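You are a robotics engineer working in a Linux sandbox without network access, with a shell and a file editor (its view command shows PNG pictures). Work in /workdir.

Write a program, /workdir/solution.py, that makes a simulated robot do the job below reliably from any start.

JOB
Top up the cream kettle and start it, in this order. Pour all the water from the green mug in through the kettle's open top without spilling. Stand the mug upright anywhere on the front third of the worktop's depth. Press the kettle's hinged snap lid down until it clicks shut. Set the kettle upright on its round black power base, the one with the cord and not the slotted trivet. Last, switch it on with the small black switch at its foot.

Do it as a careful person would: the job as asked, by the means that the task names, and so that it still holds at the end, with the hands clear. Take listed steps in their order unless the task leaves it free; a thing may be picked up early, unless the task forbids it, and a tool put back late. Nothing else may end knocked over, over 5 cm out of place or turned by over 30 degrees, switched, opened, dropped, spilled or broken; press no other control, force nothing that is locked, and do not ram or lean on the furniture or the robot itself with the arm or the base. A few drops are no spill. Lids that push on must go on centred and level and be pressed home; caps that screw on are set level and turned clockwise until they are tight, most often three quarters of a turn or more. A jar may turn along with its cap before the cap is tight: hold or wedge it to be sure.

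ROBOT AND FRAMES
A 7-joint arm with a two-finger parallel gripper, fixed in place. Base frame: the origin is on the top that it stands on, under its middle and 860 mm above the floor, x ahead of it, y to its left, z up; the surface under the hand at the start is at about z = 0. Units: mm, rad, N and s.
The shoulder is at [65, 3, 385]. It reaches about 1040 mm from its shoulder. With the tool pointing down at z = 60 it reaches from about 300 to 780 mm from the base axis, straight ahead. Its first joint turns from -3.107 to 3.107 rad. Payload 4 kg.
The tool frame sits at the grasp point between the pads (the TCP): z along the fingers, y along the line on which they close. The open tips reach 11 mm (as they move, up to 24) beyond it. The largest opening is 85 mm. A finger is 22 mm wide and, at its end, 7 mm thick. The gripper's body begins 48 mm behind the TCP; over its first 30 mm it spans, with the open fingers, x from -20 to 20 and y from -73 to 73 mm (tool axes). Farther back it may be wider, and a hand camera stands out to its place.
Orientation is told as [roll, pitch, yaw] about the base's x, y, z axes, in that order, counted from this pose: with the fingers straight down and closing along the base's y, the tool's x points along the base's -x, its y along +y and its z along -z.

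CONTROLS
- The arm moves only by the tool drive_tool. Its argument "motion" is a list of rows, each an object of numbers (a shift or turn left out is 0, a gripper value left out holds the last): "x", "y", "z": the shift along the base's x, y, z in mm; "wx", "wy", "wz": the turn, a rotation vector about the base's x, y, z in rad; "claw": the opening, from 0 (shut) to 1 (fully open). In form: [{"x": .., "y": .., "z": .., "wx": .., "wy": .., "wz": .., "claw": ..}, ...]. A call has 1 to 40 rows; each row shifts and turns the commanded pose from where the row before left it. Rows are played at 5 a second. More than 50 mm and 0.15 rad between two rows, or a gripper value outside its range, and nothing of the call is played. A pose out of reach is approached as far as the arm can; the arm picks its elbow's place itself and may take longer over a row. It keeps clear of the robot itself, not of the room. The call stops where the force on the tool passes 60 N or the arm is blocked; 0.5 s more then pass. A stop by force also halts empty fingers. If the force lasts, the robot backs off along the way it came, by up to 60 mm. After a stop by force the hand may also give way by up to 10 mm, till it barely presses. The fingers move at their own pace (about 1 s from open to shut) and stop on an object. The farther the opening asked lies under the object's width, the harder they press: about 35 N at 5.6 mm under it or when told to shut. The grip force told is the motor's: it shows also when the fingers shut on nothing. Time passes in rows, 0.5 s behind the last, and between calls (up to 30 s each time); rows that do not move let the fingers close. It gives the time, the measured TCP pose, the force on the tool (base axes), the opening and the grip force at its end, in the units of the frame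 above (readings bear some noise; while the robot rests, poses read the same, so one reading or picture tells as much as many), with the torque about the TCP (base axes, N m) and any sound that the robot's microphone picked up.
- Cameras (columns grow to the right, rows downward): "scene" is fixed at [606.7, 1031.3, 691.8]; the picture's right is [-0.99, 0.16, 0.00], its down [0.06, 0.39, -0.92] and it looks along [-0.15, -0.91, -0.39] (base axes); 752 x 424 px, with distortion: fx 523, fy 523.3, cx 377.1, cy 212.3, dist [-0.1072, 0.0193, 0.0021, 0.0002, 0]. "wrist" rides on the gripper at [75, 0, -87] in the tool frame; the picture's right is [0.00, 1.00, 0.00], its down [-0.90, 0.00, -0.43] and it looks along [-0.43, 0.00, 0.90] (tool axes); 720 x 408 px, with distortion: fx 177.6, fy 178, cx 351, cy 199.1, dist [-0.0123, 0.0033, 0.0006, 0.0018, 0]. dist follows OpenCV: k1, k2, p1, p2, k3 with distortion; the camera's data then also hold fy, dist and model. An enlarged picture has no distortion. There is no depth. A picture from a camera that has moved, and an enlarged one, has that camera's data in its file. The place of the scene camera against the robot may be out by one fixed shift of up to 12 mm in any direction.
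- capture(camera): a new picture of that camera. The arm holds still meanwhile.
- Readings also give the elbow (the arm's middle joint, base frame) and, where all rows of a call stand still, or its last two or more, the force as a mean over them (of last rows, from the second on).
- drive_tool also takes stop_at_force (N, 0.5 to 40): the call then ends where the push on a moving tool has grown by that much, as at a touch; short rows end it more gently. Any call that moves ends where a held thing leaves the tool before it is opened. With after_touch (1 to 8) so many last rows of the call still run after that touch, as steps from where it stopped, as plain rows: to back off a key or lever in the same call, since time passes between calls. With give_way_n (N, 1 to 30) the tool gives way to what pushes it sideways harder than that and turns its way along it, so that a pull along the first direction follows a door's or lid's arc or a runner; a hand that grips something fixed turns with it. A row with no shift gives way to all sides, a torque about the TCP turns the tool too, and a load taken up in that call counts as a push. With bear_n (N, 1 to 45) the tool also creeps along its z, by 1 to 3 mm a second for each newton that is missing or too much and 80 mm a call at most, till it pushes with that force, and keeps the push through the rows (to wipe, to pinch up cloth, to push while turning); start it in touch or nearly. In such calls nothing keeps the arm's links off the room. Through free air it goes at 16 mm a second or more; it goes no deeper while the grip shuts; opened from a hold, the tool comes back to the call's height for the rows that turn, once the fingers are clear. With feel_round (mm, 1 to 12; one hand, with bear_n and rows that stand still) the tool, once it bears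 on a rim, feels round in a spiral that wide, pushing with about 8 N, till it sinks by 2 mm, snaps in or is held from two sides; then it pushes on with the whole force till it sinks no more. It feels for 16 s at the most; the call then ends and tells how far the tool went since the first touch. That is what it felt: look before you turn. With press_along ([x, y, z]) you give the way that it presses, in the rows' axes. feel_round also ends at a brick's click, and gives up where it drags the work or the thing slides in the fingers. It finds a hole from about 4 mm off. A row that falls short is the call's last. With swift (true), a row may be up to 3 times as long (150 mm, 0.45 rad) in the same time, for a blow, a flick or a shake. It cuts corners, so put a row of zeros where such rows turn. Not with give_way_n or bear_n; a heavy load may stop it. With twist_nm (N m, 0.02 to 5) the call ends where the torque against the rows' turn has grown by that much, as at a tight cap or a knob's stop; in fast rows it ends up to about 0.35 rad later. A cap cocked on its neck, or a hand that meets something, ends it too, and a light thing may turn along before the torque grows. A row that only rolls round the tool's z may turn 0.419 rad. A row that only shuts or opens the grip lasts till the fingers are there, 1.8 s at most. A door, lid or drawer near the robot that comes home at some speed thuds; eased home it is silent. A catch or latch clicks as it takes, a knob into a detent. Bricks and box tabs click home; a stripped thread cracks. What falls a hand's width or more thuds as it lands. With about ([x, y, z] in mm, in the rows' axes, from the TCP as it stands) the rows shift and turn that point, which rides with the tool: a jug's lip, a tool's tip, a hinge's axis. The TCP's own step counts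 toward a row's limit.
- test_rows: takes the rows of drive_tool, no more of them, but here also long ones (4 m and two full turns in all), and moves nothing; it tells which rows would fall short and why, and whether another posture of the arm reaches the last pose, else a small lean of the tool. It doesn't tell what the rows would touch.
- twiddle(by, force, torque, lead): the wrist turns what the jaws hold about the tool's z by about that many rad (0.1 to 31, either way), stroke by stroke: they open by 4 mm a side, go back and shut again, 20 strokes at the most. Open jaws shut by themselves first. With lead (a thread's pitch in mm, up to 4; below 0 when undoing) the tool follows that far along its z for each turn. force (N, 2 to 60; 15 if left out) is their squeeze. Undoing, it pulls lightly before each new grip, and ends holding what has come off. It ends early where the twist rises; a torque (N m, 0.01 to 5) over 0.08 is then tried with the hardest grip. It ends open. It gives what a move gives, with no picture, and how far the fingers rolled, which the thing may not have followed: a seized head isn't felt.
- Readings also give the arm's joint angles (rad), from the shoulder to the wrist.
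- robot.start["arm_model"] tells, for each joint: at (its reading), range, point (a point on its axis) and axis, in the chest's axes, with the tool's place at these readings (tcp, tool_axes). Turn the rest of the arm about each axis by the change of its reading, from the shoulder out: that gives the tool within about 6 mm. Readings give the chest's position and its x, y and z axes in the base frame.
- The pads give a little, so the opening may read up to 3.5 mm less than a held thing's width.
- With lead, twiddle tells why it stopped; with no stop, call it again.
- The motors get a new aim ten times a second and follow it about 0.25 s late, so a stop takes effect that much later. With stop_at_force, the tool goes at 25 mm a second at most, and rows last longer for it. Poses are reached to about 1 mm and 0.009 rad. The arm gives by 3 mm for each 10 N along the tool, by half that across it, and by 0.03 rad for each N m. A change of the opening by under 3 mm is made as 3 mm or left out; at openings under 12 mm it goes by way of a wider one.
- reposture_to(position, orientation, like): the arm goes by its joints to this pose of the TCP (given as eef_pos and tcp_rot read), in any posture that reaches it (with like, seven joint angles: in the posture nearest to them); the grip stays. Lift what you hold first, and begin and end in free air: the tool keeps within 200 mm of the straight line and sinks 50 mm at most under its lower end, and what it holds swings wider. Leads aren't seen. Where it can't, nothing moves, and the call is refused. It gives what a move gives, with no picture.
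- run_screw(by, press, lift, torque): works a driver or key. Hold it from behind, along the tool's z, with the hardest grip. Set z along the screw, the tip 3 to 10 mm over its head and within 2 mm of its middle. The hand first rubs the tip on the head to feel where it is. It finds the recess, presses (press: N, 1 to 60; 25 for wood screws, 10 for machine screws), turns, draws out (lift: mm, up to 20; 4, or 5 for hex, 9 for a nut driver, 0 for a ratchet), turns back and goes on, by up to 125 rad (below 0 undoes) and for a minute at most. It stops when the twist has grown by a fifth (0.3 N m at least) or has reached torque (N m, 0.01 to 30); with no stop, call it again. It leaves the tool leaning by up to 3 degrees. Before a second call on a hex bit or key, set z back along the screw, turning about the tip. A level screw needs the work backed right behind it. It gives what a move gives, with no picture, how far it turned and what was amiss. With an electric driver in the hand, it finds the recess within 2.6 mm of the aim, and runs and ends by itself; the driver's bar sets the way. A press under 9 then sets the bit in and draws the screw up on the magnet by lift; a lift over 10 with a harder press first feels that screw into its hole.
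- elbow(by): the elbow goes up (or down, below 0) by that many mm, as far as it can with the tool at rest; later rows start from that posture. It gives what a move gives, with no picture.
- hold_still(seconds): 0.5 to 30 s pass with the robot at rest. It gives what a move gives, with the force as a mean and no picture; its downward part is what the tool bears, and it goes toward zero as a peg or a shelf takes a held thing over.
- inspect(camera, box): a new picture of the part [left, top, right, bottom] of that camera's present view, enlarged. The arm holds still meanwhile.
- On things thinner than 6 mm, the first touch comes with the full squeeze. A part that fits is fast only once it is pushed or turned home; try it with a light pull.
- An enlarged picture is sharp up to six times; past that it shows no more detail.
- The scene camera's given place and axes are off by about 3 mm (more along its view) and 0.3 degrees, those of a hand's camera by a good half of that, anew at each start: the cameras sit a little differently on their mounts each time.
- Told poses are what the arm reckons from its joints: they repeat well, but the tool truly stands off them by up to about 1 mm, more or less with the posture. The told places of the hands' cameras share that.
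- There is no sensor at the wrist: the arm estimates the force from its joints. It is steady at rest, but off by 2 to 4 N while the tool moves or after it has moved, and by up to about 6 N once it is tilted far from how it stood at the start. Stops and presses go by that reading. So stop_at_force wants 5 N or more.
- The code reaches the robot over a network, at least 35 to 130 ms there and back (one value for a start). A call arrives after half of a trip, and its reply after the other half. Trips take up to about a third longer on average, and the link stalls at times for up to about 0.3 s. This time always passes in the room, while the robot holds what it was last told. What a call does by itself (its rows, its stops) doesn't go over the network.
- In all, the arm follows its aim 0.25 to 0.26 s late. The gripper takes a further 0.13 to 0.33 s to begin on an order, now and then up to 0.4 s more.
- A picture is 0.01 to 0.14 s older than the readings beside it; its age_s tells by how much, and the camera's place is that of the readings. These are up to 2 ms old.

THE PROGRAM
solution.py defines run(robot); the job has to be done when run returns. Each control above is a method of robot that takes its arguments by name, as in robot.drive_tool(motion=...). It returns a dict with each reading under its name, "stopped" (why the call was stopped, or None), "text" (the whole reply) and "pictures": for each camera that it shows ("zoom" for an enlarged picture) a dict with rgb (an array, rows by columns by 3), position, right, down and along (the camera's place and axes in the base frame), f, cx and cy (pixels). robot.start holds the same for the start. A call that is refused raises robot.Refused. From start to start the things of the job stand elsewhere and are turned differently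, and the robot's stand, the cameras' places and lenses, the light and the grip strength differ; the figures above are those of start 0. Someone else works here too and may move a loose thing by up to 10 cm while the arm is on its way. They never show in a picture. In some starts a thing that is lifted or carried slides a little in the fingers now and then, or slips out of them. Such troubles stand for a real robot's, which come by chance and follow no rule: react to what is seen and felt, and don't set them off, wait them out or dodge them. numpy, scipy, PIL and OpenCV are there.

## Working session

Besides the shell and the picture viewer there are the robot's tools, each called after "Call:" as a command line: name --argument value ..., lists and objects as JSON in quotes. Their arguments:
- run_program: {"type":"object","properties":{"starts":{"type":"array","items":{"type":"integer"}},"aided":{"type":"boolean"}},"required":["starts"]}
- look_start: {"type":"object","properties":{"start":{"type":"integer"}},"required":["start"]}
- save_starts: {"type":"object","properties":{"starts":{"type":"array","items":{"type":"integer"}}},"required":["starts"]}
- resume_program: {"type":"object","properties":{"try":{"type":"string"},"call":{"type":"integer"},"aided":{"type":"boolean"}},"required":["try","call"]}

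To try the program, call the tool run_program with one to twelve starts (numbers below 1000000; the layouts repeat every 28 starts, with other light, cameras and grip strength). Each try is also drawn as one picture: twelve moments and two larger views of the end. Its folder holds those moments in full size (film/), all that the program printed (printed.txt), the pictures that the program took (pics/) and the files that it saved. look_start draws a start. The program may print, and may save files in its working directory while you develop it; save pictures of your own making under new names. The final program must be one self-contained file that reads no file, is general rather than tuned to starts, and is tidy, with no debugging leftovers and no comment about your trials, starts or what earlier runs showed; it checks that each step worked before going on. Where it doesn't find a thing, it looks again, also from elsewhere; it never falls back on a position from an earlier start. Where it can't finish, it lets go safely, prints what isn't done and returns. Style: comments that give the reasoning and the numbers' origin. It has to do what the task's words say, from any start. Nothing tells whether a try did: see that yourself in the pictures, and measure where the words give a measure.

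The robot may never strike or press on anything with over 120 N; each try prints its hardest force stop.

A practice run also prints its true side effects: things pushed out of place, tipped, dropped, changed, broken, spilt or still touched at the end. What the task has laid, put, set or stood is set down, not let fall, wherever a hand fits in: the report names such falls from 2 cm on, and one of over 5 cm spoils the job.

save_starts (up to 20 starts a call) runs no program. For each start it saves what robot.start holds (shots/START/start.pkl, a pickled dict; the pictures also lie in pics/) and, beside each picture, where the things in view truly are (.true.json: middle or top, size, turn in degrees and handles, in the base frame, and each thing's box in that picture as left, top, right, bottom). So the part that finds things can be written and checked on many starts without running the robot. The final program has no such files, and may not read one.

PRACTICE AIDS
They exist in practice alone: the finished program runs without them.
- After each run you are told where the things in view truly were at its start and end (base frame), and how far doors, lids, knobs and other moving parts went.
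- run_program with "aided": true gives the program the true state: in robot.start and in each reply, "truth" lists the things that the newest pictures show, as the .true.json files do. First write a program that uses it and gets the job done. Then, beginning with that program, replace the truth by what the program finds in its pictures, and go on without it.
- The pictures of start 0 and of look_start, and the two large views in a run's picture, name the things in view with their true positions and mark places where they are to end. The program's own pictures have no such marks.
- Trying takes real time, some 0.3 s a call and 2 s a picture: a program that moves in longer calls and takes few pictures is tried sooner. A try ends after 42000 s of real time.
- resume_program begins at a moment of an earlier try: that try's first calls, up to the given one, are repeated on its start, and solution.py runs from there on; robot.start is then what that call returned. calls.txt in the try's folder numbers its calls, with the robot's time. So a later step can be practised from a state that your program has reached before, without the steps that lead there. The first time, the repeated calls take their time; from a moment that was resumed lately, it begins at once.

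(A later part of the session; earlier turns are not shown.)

View /workdir/view/a.png

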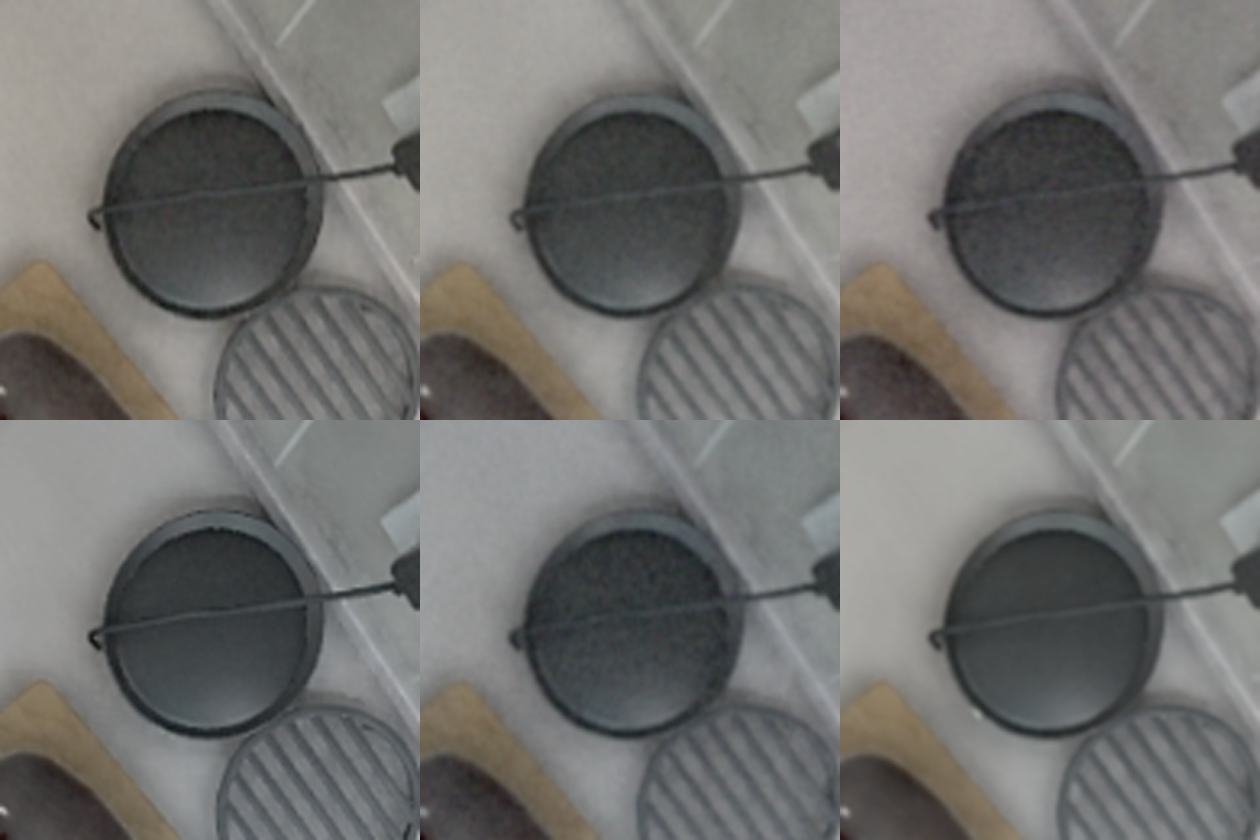

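```bash
cd /workdir && ls dev src && wc -l src/* && cat src/a_head.py src/b_shapes.py
```

```text
dev:
__pycache__
cal.py
cal2.py
cams.pkl
clean.sh
e1.py
e2.py
e3.py
e4.py
exp_base.py
f_models_param.py
fallback1.py
k1.py
k2.py
k3.py
kin0.py
last.py
lib0.py
lk.py
load.py
log.py
looks.py
mk.sh
mont.py
par.json
par_base.json
par_kettle.json
par_mug.json
pr.sh
r0.py
r1.py
r2.py
r3.py
r4.py
r5.py
r6.py
r7.py
r8.py
src_topbar
src_v1
src_v2
stub.py
summ.py
t1.py
t10.py
t11.py
t12.py
t13.py
t14.py
t15.py
t16.py
t17.py
t18.py
t19.py
t2.py
t20.py
t21.py
t22.py
t23.py
t24.py
t25.py
t3.py
t4.py
t5.py
t6.py
t7.py
t8.py
t9.py
tru.py
truth.py
v1.py
v10.py
v11.py
v12.py
v13.py
v14.py
v15.py
v16.py
v17.py
v18.py
v19.py
v2.py
v20.py
v3.py
v4.py
v5.py
v6.py
v7.py
v8.py
v9.py
vis0.py
vis1.py
x1.py
x2.py
x3.py
x4.py
x5.py
x_common.py

src:
a_head.py
b_shapes.py
c_arm.py
d_ways.py
e_hand.py
f_models.py
g_eyes.py
h_job.py
  142 src/a_head.py
  224 src/b_shapes.py
  244 src/c_arm.py
  307 src/d_ways.py
   69 src/e_hand.py
   66 src/f_models.py
  387 src/g_eyes.py
  386 src/h_job.py
 1825 total
"""Top up the kettle from the mug, shut its lid, set it on its base and switch it on.

The program finds the worktop's corner, the mug, the kettle and the base by fitting
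their shapes to its pictures. For each step it lists many ways to do it, plays them
through on a model of the arm and the room, and takes the one with the most room to
spare. It looks again just before each touch and checks each step after it.

Units are mm, rad and N. A pose is a 4 x 4 matrix in the base frame; most functions
take stacks of poses or points, so that many ways are weighed at once.
"""
from collections import namedtuple
from contextlib import suppress
from functools import cache
from itertools import product

import cv2
import numpy as np
from scipy import ndimage
from scipy.sparse.csgraph import dijkstra
from scipy.spatial.transform import Rotation

EX, EY, UP = np.eye(3)
DEG = np.pi / 180
RANDOM = np.random.default_rng(0)


class Trouble(Exception):
    """A step can't go on as it was planned."""


# ---------------------------------------------------------------- poses

def unit(v):
    v = np.asarray(v, float)
    return v / np.maximum(np.linalg.norm(v, axis=-1, keepdims=True), 1e-12)


def times(amount, v):
    """Vectors v scaled by a stack of amounts."""
    return np.asarray(amount, float)[..., None] * v


def heading(angle):
    return times(np.cos(angle), EX) + times(np.sin(angle), EY)


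def wrapped(angle):
    return (angle + np.pi) % (2 * np.pi) - np.pi


def turned(v):
    """The matrix of a rotation vector (Rodrigues)."""
    v = np.asarray(v, float)
    half = np.linalg.norm(v, axis=-1)[..., None, None] / (2 * np.pi)
    k = np.cross(np.eye(3), v[..., None, :])
    return np.eye(3) + np.sinc(2 * half) * k + 0.5 * np.sinc(half) ** 2 * (k @ k)


def turn_vector(r):
    """The rotation vector of a matrix, for turns short of a half turn."""
    sine = (r - np.swapaxes(r, -1, -2))[..., [2, 0, 1], [1, 2, 0]] / 2
    cosine = (np.trace(r, axis1=-2, axis2=-1) - 1) / 2
    return times(np.arctan2(np.linalg.norm(sine, axis=-1), cosine), unit(sine))


def pose(place=(0, 0, 0), axes=np.eye(3)):
    place = np.asarray(place, float)
    t = np.zeros(np.broadcast_shapes(place.shape[:-1], axes.shape[:-2]) + (4, 4))
    t[..., :3, :3], t[..., :3, 3], t[..., 3, 3] = axes, place, 1
    return t


def place_of(t):
    return t[..., :3, 3]


def yaw_of(t):
    return np.arctan2(t[..., 1, 0], t[..., 0, 0])


def tilt_of(t):
    return np.arccos(np.clip(t[..., 2, 2], -1, 1))


def inverse(t):
    back = np.swapaxes(t[..., :3, :3], -1, -2)
    return pose(-(back @ t[..., :3, 3:])[..., 0], back)


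def carried(t, points):
    """Points (..., n, 3) of a frame t, told in the frame that t is told in."""
    return points @ np.swapaxes(t[..., :3, :3], -1, -2) + t[..., None, :3, 3]


def upright(place, yaw):
    return pose(place, turned(times(yaw, UP)))


def aimed(place, z, x):
    """A pose with its z along z and its x as near to x as can be."""
    z = unit(z)
    y = unit(np.cross(z, x))
    return pose(place, np.stack(np.broadcast_arrays(np.cross(y, z), y, z), -1))


def about(point, v):
    """The motion that turns by the rotation vector v about a point."""
    return pose(point, turned(v)) @ pose(-np.asarray(point, float))


def raised(t, by):
    return pose(times(by, UP)) @ t


def backed(t, by):
    """A tool pose drawn back along the fingers."""
    return t @ pose(times(by, -UP))


def gap_between(a, b):
    """The shift and the turn that lead from pose a to pose b."""
    return (place_of(b) - place_of(a),
            turn_vector(b[..., :3, :3] @ np.swapaxes(a[..., :3, :3], -1, -2)))


def part_way(a, b, share):
    shift, turn = gap_between(a, b)
    return pose(place_of(a) + times(share, shift), turned(times(share, turn)) @ a[..., :3, :3])


def chain(*keys, steps=1):
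    """Stacks of key poses joined to paths (ways, poses, 4, 4), in straight steps."""
    keys = np.broadcast_arrays(*[k.reshape(-1, 4, 4) for k in keys])
    path = [part_way(a, b, (i + 1) / steps) for a, b in zip(keys, keys[1:]) for i in range(steps)]
    return np.stack([keys[0]] + path, 1)


def choices(*options):
    """All combinations of the options, as one array for each."""
    return np.array(list(product(*options)), float).T


# ---------------------------------------------------------------- shapes
# The sizes of the things and the furniture were measured in enlarged pictures. A thing's
# frame is at the middle of its foot, with z up and x toward its handle.

MUG_RADIUS, MUG_HEIGHT = 39.0, 95.0
MUG_HANDLE = np.array([[38, 0, 78.7], [55, 0, 82], [69, 0, 72], [73, 0, 55], [67, 0, 37],
                       [55, 0, 23.7], [38, 0, 21]])  # the middle line of its loop
MUG_HANDLE_RADIUS = 5.5

KETTLE_HEIGHT, KETTLE_FOOT, KETTLE_RIM = 196.0, 78.0, 62.0  # height, radii
KETTLE_HANDLE = np.array([[60, 0, 177.4], [101, 0, 180.3], [115.6, 0, 172.5], [121.8, 0, 157],
                          [127, 0, 71], [120.4, 0, 52], [106, 0, 41.7], [73, 0, 36]])
KETTLE_HANDLE_RADIUS = 12.0
SPOUT = np.array([[-54, 0, 170], [-69, 0, 188]], float)
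HINGE = np.array([61.5, 0, 199])
LID_OPEN, LID_AJAR = 82 * DEG, 3 * DEG  # standing open; lying on its catch
LID_RADIUS, LID_FRONT = 61.0, -46.0  # a disc with its front cut off for the spout
KNOB, KNOB_RADIUS = np.array([-13, 0, 230.0]), 13.0  # the middle of its top, lid shut
SWITCH_YAW = -60 * DEG
SWITCH_PIVOT, SWITCH_TRAVEL = np.array([72, 0, 22.0]), 14 * DEG
PADDLE_MIDDLE, PADDLE_HALF = np.array([111.5, 0, 22]), np.array([14, 13, 4.0])
PRESS_POINT = np.array([115, 0, 26.0])

BASE_RADIUS, BASE_RIM, BASE_SEAT = 89.5, 23.0, 17.0  # radius, heights

# The room's frame is at the worktop's corner between its front edge and the side wall,
# with x along that edge toward the wall and y out to the front.
DEPTH = 750.0
CLUTTER, ROUND = 110.0, 35.0  # the height of the food behind the front third, and its rounding
FLAT = 18.0  # the height of the board and the trivet
FAR = 5000.0
ROOM_BOXES = np.array([
    [[20, -FAR, -FAR], [FAR, FAR, FAR]],  # side wall
    [[-FAR, -FAR, -FAR], [FAR, -755, FAR]],  # back wall
    [[-FAR, -FAR, 540], [-340, -570, 700]],  # shelf with what stands on it
    [[-490, -FAR, 410], [-450, -600, 560]],  # its bracket
    [[-322, -FAR, 20], [-274, -714, 185]],  # plug and hanging cord
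    [[-65, 135, 195], [FAR, 700, 250]],  # towel rail
    [[-160, 220, 650], [FAR, 360, 890]],  # lamp
    [[-FAR, -FAR, 0], [-1050, -400, 280]],  # bottles
], float)
UNSEEN = np.array([[-450, -300, 0], [0, 0, 310.0]])  # kept clear of till the kettle is found
STAND_BOXES = np.array([  # base frame
    [[-110, -135, 0], [135, 232, 102]],  # plate
    [[-102, 135, 0], [-22, 215, 760]],  # post
    [[-100, 120, 750], [25, 230, 910]],  # its head
], float)


def to_box(p, low, high):
    d = np.maximum(low - p, p - high)
    return np.linalg.norm(np.maximum(d, 0), axis=-1) + np.minimum(d.max(-1), 0)


def to_slab(side, z, low, high):
    """Distance to an upright solid, from the distance to its side and the height."""
    ends = np.maximum(low - z, z - high)
    return (np.hypot(np.maximum(side, 0), np.maximum(ends, 0))
            + np.minimum(np.maximum(side, ends), 0))


def to_line(p, corners):
    best = np.inf
    for a, b in zip(corners, corners[1:]):
        share = np.clip((p - a) @ (b - a) / ((b - a) @ (b - a)), 0, 1)
        best = np.minimum(best, np.linalg.norm(p - a - times(share, b - a), axis=-1))
    return best


def ring(radius, z, count, middle=(0, 0, 0)):
    return radius * heading(np.arange(count) * 2 * np.pi / count) + z * UP + middle


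def balls(points, radius):
    points = np.asarray(points, float).reshape(-1, 3)
    return np.column_stack([points, np.full(len(points), radius)])


def kettle_radius(z):
    return np.interp(z, [20, KETTLE_HEIGHT - 6], [KETTLE_FOOT, KETTLE_RIM])


def lid_frame(angle):
    return about(HINGE, times(angle, EY))


def switch_frame(angle=0.0):
    return upright((0, 0, 0), SWITCH_YAW) @ about(SWITCH_PIVOT, times(angle, EY))


def to_mug(p):
    body = to_slab(np.hypot(p[..., 0], p[..., 1]) - MUG_RADIUS, p[..., 2], 0, MUG_HEIGHT)
    return np.minimum(body, to_line(p, MUG_HANDLE) - MUG_HANDLE_RADIUS)


def to_lid(p, angle):
    p = carried(inverse(lid_frame(angle)), p)
    side = np.maximum(np.hypot(p[..., 0], p[..., 1]) - LID_RADIUS, LID_FRONT - p[..., 0])
    dome = KETTLE_HEIGHT + 7 + np.clip(-0.3 * side, 0, 12)
    knob = np.hypot(p[..., 0] - KNOB[0], p[..., 1]) - KNOB_RADIUS
    return np.minimum(to_slab(side, p[..., 2], KETTLE_HEIGHT, dome),
                      to_slab(knob, p[..., 2], KNOB[2] - 11, KNOB[2]))


def to_kettle_body(p):
    side = np.hypot(p[..., 0], p[..., 1]) - kettle_radius(p[..., 2])
    return np.minimum.reduce([to_slab(side, p[..., 2], 0, KETTLE_HEIGHT), to_line(p, SPOUT) - 9,
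                              to_line(p, KETTLE_HANDLE) - KETTLE_HANDLE_RADIUS])


def to_switch(p):
    p = carried(inverse(switch_frame()), p)
    return to_box(p, PADDLE_MIDDLE - PADDLE_HALF, PADDLE_MIDDLE + PADDLE_HALF)


# Balls (x, y, z, radius) that stand for a thing while it is carried.
MUG_BALLS = np.vstack([balls(ring(MUG_RADIUS - 5, z, 14), 5) for z in (4, 26, 48, 70, 91)]
                      + [balls(MUG_HANDLE, MUG_HANDLE_RADIUS)])
KETTLE_JUTS = np.vstack([  # handle and switch
    balls(KETTLE_HANDLE[1:-1], KETTLE_HANDLE_RADIUS),
    balls(carried(switch_frame(), PADDLE_MIDDLE + [[9, -9, 0], [9, 9, 0]]), 5)])
KETTLE_BALLS = np.vstack([balls(ring(kettle_radius(z) - 12, z, 12), 12) for z in (12, 100, 190)]
                         + [KETTLE_JUTS, balls(SPOUT, 9), balls(KNOB, 10)])

FULL_OPENING = 85.0
FINGER_WIDTH = 22.0


def knuckle(opening):
    """(y, z) of a finger's joint: it swings on a link of 57.5 mm about (13, -77.5)."""
    y = opening / 2 + 7.7
    return np.array([y, -77.5 + np.sqrt(57.5 ** 2 - (y - 13) ** 2)])


def tip_reach(opening):
    """How far the tips stand beyond the TCP: 11 mm when open, 24 mm when shut."""
    return knuckle(opening)[1] + 44.5


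def finger_balls(opening):
    joint = knuckle(opening)
    outer = joint + [18, -6.5]
    swing = np.arcsin((knuckle(FULL_OPENING)[0] - 13) / 57.5) - np.arcsin((joint[0] - 13) / 57.5)
    crank = np.array([30.6, -83.5]) + 31.7 * np.array([np.cos(swing - 0.12), np.sin(swing - 0.12)])
    parts = [(np.linspace([opening / 2 + 4, joint[1] + 11], [opening / 2 + 4, joint[1] + 40.5], 4),
              7, 4),  # pad
             ([joint + [1, 12], joint + [8, 2]], 6, 7),  # its back
             (np.linspace(joint, [13, -77.5], 4)[:3], 12.5, 7),  # inner link
             (np.linspace(outer, crank, 4), 7, 7)]  # outer link
    return np.vstack([balls([(sx * x, sy * y, z) for y, z in line], radius)
                      for line, x, radius in parts for sx in (-1, 1) for sy in (-1, 1)])


PALM_BALLS = np.vstack([
    balls([(x, y, -58) for x in (-9, 9) for y in (-15, 0, 15)], 10),
    balls([(0, y, -78) for y in (-18, 18)], 21),
    balls([(0, 0, z) for z in (-112, -140, -170, -200, -235)], 42),  # the wrist's barrel
    balls([(-38, y, z) for y in (-10, 10) for z in (-90, -113)], 18),  # the box on its back
    balls([(82, 0, -99)], 24), balls([(56, 0, -116)], 11),  # camera and stalk
    balls([(57, y, -148) for y in (-25, 0, 25)], 27)])  # the housing behind them


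def hand_balls(opening):
    return np.vstack([finger_balls(opening), PALM_BALLS])


def least_gap(distance, frames, parts):
    """How near balls that ride on each of the frames come to a shape."""
    return (distance(carried(frames, parts[..., :3])) - parts[..., 3]).min(-1)


class World:
    """Where things are known to be, and how far points are from them."""

    def __init__(self):
        self.room = self.mug = self.kettle = self.base = None
        self.lid = LID_OPEN
        self.tall = None  # a function: how far points are, sideways, from tall things near the base

    def but(self, **changes):
        other = World()
        other.__dict__.update(self.__dict__, **changes)
        return other

    def to_kettle(self, p, skip):
        d = to_kettle_body(p)
        if "lid" not in skip:
            d = np.minimum(d, to_lid(p, self.lid))
        return d if "switch" in skip else np.minimum(d, to_switch(p))

    def to_clutter(self, p):
        """All behind the front third counts as taken, but for what was seen to be low."""
        side = carried(inverse(self.room), p)[..., 1] + DEPTH / 3
        low = to_slab(side, p[..., 2], -FAR, FLAT)
        if self.tall is not None:
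            side = np.maximum(side, self.tall(p))
        return np.minimum(low, to_slab(side + ROUND, p[..., 2], -FAR, CLUTTER - ROUND) - ROUND)

    def distance(self, points, skip=()):
        p = points.reshape(-1, 3)
        d = np.full(len(p), 150.0)  # farther than this is all the same

        def meet(near, shape):
            d[near] = np.minimum(d[near], shape(p[near]))

        for boxes, at in ((STAND_BOXES, p), (ROOM_BOXES, carried(inverse(self.room), p))):
            for low, high in boxes:
                near = ((at > low - 150) & (at < high + 150)).all(-1)
                d[near] = np.minimum(d[near], to_box(at[near], low, high))
        if self.kettle is None:
            d = np.minimum(d, to_box(at, *UNSEEN))
        if "top" not in skip:
            d = np.minimum(d, to_slab(at[:, 1], p[:, 2], -FAR, 0))
        if "clutter" not in skip:
            meet(p[:, 2] < CLUTTER + 150, self.to_clutter)
        for name, shape, reach in (("mug", to_mug, 180),
                                   ("kettle", lambda q: self.to_kettle(q, skip), 280)):
            frame = getattr(self, name)
            if frame is not None and name not in skip:
                near = np.linalg.norm(p - place_of(frame) - 0.5 * reach * UP, axis=-1) < reach
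                meet(near, lambda q: shape(carried(inverse(frame), q)))
        return d.reshape(points.shape[:-1])
```

```bash
cd /workdir && cat src/c_arm.py
```

```text
# ---------------------------------------------------------------- the arm and its plans

# The weights (N) of upper arm, forearm and hand in an arm of this build, how many joints bear
# each, and what the motors hold (N mm) by this reckoning. Beyond that the arm sinks.
LINK_WEIGHTS, BORNE_BY = [23.0, 16.0, 21.0], np.array([3, 5, 7, 7])
STRENGTH = np.array([36.0] * 4 + [8.3] * 3) * 1000


class Arm:
    """Kinematics from the arm's own model, for stacks of joint angles."""

    def __init__(self, start):
        model = start["arm_model"]
        chest = pose(start["chest position"], np.array(start["chest axes"]).T)
        self.at, self.limits = np.array(model["at"]), np.array(model["range"])
        self.points = carried(chest, np.array(model["point"]))
        self.axes = unit(np.array(model["axis"]) @ chest[:3, :3].T)
        x, _, z = np.array(model["tool_axes"])
        self.tool = chest @ aimed(model["tcp"], z, x)
        self.shoulder = self.points[1]
        elbow, wrist = self.points[3], self.points[5]
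        self.reach = np.linalg.norm(elbow - self.shoulder) + np.linalg.norm(wrist - elbow)
        self.wrist = carried(inverse(self.tool), wrist[None])

    def forward(self, q):
        """The tool's pose, and a point on each joint's axis with that axis."""
        turns = turned(times(q - self.at, self.axes))
        r, shift, points, axes = np.eye(3), np.zeros(q.shape[:-1] + (3,)), [], []
        for i in range(7):
            points.append(r @ self.points[i] + shift)
            r = r @ turns[..., i, :, :]
            axes.append(r @ self.axes[i])
            shift = points[-1] - r @ self.points[i]
        return pose(shift, r) @ self.tool, np.stack(points, -2), np.stack(axes, -2)

    def solve(self, q, goal, rounds):
        """Steps of least joint motion toward a pose, which is how the arm itself moves.
        Gives the angles and whether they reach the pose."""
        for i in range(rounds + 1):
            tool, points, axes = self.forward(q)
            shift, turn = gap_between(tool, goal)
            miss = np.concatenate([shift / 1000, turn], -1)
            if i == rounds:
                return q, np.abs(miss).max(-1) < 0.002
            j = np.concatenate([np.cross(axes, place_of(tool)[..., None, :] - points) / 1000,
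                                axes], -1)
            gram = np.swapaxes(j, -1, -2) @ j + 1e-5 * np.eye(6)
            step = (j @ np.linalg.solve(gram, miss[..., None]))[..., 0]
            step /= np.maximum(1, np.abs(step).max(-1, keepdims=True) / 0.5)
            q = np.clip(q + step, *self.limits.T)

    def postures(self, goals):
        """One posture for each goal, from a random elbow-up guess."""
        wrist = carried(goals, self.wrist)[:, 0] - self.shoulder
        swing = RANDOM.uniform(-1.45, 1.45, len(goals))
        q = np.array([0, 0.6, 0, 1.4, 0, 0.8, 0]) + RANDOM.uniform(-1, 1, (len(goals), 7)) * [
            0, 0.3, 0, 0.3, 2.0, 1.0, 2.6]
        q[:, 1] += 0.35 * swing ** 2
        q[:, 0], q[:, 2] = np.arctan2(wrist[:, 1], wrist[:, 0]) + 0.7 * swing, 1.2 * swing
        q, reached = self.solve(q, goals, 20)
        return q, reached & (q[:, 1] > -0.3)  # not those that reach over the back

    def spare_angle(self, q):
        return np.minimum(q - self.limits[:, 0], self.limits[:, 1] - q).min(-1)

    def in_reach(self, tools):
        """A quick test by the wrist's distance; the folded elbow leaves it 245 mm out."""
        d = np.linalg.norm(carried(tools, self.wrist)[..., 0, :] - self.shoulder, axis=-1)
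        return (d < self.reach - 8) & (d > 255)

    def strain(self, q, weight, centre):
        """The largest share of its strength that a motor needs for the arm and a load."""
        tool, points, axes = self.forward(q)
        shoulder, elbow, wrist = (points[..., i, :] for i in (1, 3, 5))
        lumps = (shoulder + 0.57 * (elbow - shoulder), elbow + 0.6 * (wrist - elbow),
                 wrist + 146 * tool[..., :3, 2], centre)
        torque = sum(times(w, np.arange(7) < joints) * np.cross(lump[..., None, :] - points, axes)[..., 2]
                     for lump, w, joints in zip(lumps, LINK_WEIGHTS + [weight], BORNE_BY))
        return (np.abs(torque) / STRENGTH).max(-1)

    def clearance(self, q, world):
        """How near the links come to the room, and the hand to the links."""
        tool, points, _ = self.forward(q)
        shoulder, elbow, wrist = (points[..., i, None, :] for i in (1, 3, 5))
        upper = shoulder + times(np.linspace(0, 1, 6), elbow - shoulder)
        fore = elbow + times(np.linspace(0.2, 1, 5), wrist - elbow)
        # The links are 90 mm thick; the housings of their joints stand out sideways.
        radii = np.array([55, 58, 65, 70, 62, 55, 50, 52, 60])
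        room = (world.distance(np.concatenate([upper[..., 2:, :], fore], -2)) - radii).min(-1)
        column = self.shoulder - times([0, 80, 160, 240], UP)
        own = np.concatenate([upper[..., 1:4, :], np.broadcast_to(column, q.shape[:-1] + (4, 3))], -2)
        hand = carried(tool, np.array([[0, 0, 0], [0, 0, -70], [40, 0, -125], [0, 0, -220.0]]))
        apart = np.linalg.norm(hand[..., None, :] - own[..., None, :, :], axis=-1).min((-1, -2))
        return np.minimum(room, apart - 130)


# A stretch of a plan: paths of the tool (ways, poses, 4, 4), the fingers' opening, the
# clearance that it needs, what the hand may touch, and what it carries as (its balls, its
# pose in the tool's frame for each way, what it may touch), and how much that weighs.
Leg = namedtuple("Leg", "path opening margin touch load weight", defaults=(15.0, (), None, 0.0))
Plan = namedtuple("Plan", "index paths posture cost")

ARM_MARGIN = 12.0
JOINT_MARGIN = 0.16  # nearer to a joint's end the arm leaves the path of least motion


def spare_room(arm, world, legs, strict=1.0):
    """For each way, the least clearance that hand and load have beyond each leg's margin.
    The legs' ends come first, since most ways fail there."""
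    spare = np.where(np.all([arm.in_reach(leg.path).all(1) for leg in legs], 0), np.inf, -1)
    for part, leg in product((np.s_[-1:], np.s_[:-1]), legs[::-1]):
        live = spare > 0
        path = leg.path[live, part]
        if not path.size:
            continue
        room = least_gap(lambda p: world.distance(p, leg.touch), path, hand_balls(leg.opening))
        if leg.load:
            parts, held, touch = leg.load
            path = path @ np.broadcast_to(held, (len(live), 4, 4))[live, None]
            room = np.minimum(room, least_gap(lambda p: world.distance(p, touch), path, parts))
        spare[live] = np.minimum(spare[live], room.min(-1) - strict * leg.margin)
    return spare


def arm_cost(arm, world, legs, ways, q, strict):
    """Follows these ways of the legs from the postures q. The cost grows as joints near their
    ends or their strength, as links near the room, and where joints must race; it is endless
    where a way can't be gone."""
    path = np.concatenate([leg.path for leg in legs], 1)[ways]
    cost = np.full(len(q), np.inf)
    live, angles = np.arange(len(q)), q[:, None]
    for i in range(path.shape[1]):
        q, fine = arm.solve(angles[:, -1], path[live, i], 3)
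        fine &= (arm.spare_angle(q) > strict * JOINT_MARGIN) & (np.abs(q - angles[:, -1]).max(1) < 0.7)
        live, angles = live[fine], np.concatenate([angles, q[:, None]], 1)[fine]
        if not len(live):
            return cost
    joints = arm.spare_angle(angles).min(1)
    race = np.abs(np.diff(angles, axis=1)).max((1, 2))
    angles = angles[:, 1:]
    room = arm.clearance(angles, world).min(1)
    weight = np.concatenate([np.full(leg.path.shape[1], leg.weight) for leg in legs])
    loads = np.concatenate([leg.path @ leg.load[1][..., None, :, :] if leg.load else leg.path
                            for leg in legs], 1)
    strain = arm.strain(angles, weight, place_of(loads[ways[live]] @ pose(60 * UP)))
    # A straight wrist whose hinge lies in the arm's plane is locked: to tip the tool a little
    # the whole elbow has to swing, and under a load that can overtax the shoulder.
    lock = np.maximum(0.7 - np.hypot(np.sin(angles[..., 5]), np.cos(angles[..., 4])), 0)
    strain, lock = strain.max(1), (lock * strain).max(1)
    cost[live] = np.where((room > ARM_MARGIN) & (strain < 1.04 - 0.04 * strict), 0, np.inf) + (
        2 * np.maximum(0.45 - joints, 0) + np.maximum(50 - room, 0) / 60 + 12 * lock ** 2
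        + 2 * np.maximum(race - 0.4, 0) + np.maximum((strain - 0.88) / 0.11, 0) ** 2)
    return cost


def best_way(arm, world, ways, posture=None, near=None, patience=16):
    """The cheapest way that hand and arm can go, or None. `ways` are their costs and a
    function that gives the legs of some of them. The way begins in the given posture, or
    else in the one that suits it best, with a small preference for those near to `near`."""
    cost, legs_of = ways
    order = np.argsort(cost + RANDOM.uniform(0, 0.05, len(cost)))[:np.isfinite(cost).sum()]
    # Once the arm is on a way, half the margins will do, since things have been measured anew.
    best, strict, roomy = (None, 1, 10) if posture is None else (None, 0.5, 18)
    while patience and len(order) and not (best and best.cost < cost[order[0]] + 0.2):
        pool, total = order[:0], np.zeros(0)
        while len(order) and len(pool) < 24:
            batch, order = order[:60], order[60:]
            room = spare_room(arm, world, legs_of(batch), strict)
            pool = np.r_[pool, batch[room > 0]]
            total = np.r_[total, (cost[batch] + np.maximum(1 - room / roomy, 0) ** 2 * roomy / 25)[room > 0]]
        if not len(pool):
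            break
        patience -= 1
        legs = legs_of(pool)
        if posture is None:
            tried = np.repeat(np.arange(len(pool)), max(8, 200 // len(pool)))
            q, fine = arm.postures(legs[0].path[tried, 0])
        else:
            tried = np.arange(len(pool))
            q, fine = arm.solve(np.tile(posture, (len(pool), 1)), legs[0].path[:, 0], 6)
        tried, q = tried[fine], q[fine]
        total = total[tried] + arm_cost(arm, world, legs, tried, q, strict)
        if near is not None:
            total += 0.02 * np.abs(q - near).sum(1)
        if total.min(initial=np.inf) < (best.cost if best else np.inf):
            i = np.argmin(total)
            best = Plan(pool[tried[i]], [leg.path[tried[i]] for leg in legs], q[i], total[i])
    return best


def find_route(arm, world, start, goal, opening):
    """Postures from start to goal with straight, clear joint moves between them. The stops
    to choose from are retreats from both ends, postures with the hand in the free air ahead,
    and random ones between those. A move is only checked once the shortest route wants it."""
    hand, ends = hand_balls(opening), np.array([start, goal])

    def room(q):
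        return np.minimum(arm.clearance(q, world), least_gap(world.distance, arm.forward(q)[0], hand))

    def clear(a, b):
        q = np.linspace(a, b, 2 + int(np.abs(a - b).sum() / 0.04))
        # 30 mm to spare, but near the route's ends, which may be closer to things.
        need = (end_room[:, None] - 4 + 40 * np.abs(q - ends[:, None]).max(-1)).min(0)
        return (room(q) > np.minimum(need, 30)).all()

    end_room = room(ends)
    if clear(start, goal):
        return ends
    end, up, back = choices([0, 1], [0, 70, 150, 260, 380], [0, 60, 120])
    retreats = ends[end.astype(int)]
    retreats = arm.solve(retreats, raised(backed(arm.forward(retreats)[0], back), up), 8)[0]
    retreats = retreats[room(retreats) > end_room[end.astype(int)]]
    # With the upper arm upright, the first and third joints can unwind against each other.
    shoulders = [(start[0] + by, 0, start[2] + by) for by in (-0.9, 0, 0.9)]
    ahead = np.array([[*shoulder, 1.45, q[4], np.clip(q[5], -1.4, 1.4), q[6]]
                      for shoulder in shoulders + [(0, 0, 0), (-0.5, 0.3, 0), (0.5, 0.3, 0)]
                      for q in (start, ends.mean(0), goal)])
    for spread in (0.2, 0.4, 0.7, 1.0):
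        a, b = (group[RANDOM.integers(0, len(group), 400)]
                for group in (np.vstack([ends, retreats]), np.vstack([ends, ahead])))
        stops = a + RANDOM.uniform(0, 1, (400, 1)) * (b - a)
        stops += RANDOM.normal(size=stops.shape) * RANDOM.uniform(0, spread, (400, 1))
        stops = np.vstack([ahead, stops])
        fine = (arm.spare_angle(stops) > JOINT_MARGIN) & (room(stops) > 42)
        stops = np.vstack([ends, retreats, stops[fine][:80]])
        length = np.linalg.norm((stops[:, None] - stops) * [1, 1, 0.7, 0.8, 0.5, 0.6, 0.3], axis=-1)
        length = length ** 1.3 + 0.25
        passed = set()
        for _ in range(400):
            total, before = dijkstra(length, indices=0, return_predecessors=True)
            if np.isinf(total[1]):
                break
            route = [1]
            while route[0]:
                route.insert(0, before[route[0]])
            for i, j in zip(route, route[1:]):
                if (i, j) not in passed and not clear(stops[i], stops[j]):
                    length[i, j] = length[j, i] = np.inf
                    length[[i, j]] += 0.04  # so that the search turns from stops that lead nowhere
                    break
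                passed.add((i, j))
            else:
                return stops[route]
    raise Trouble("there is no clear route for the arm")
```

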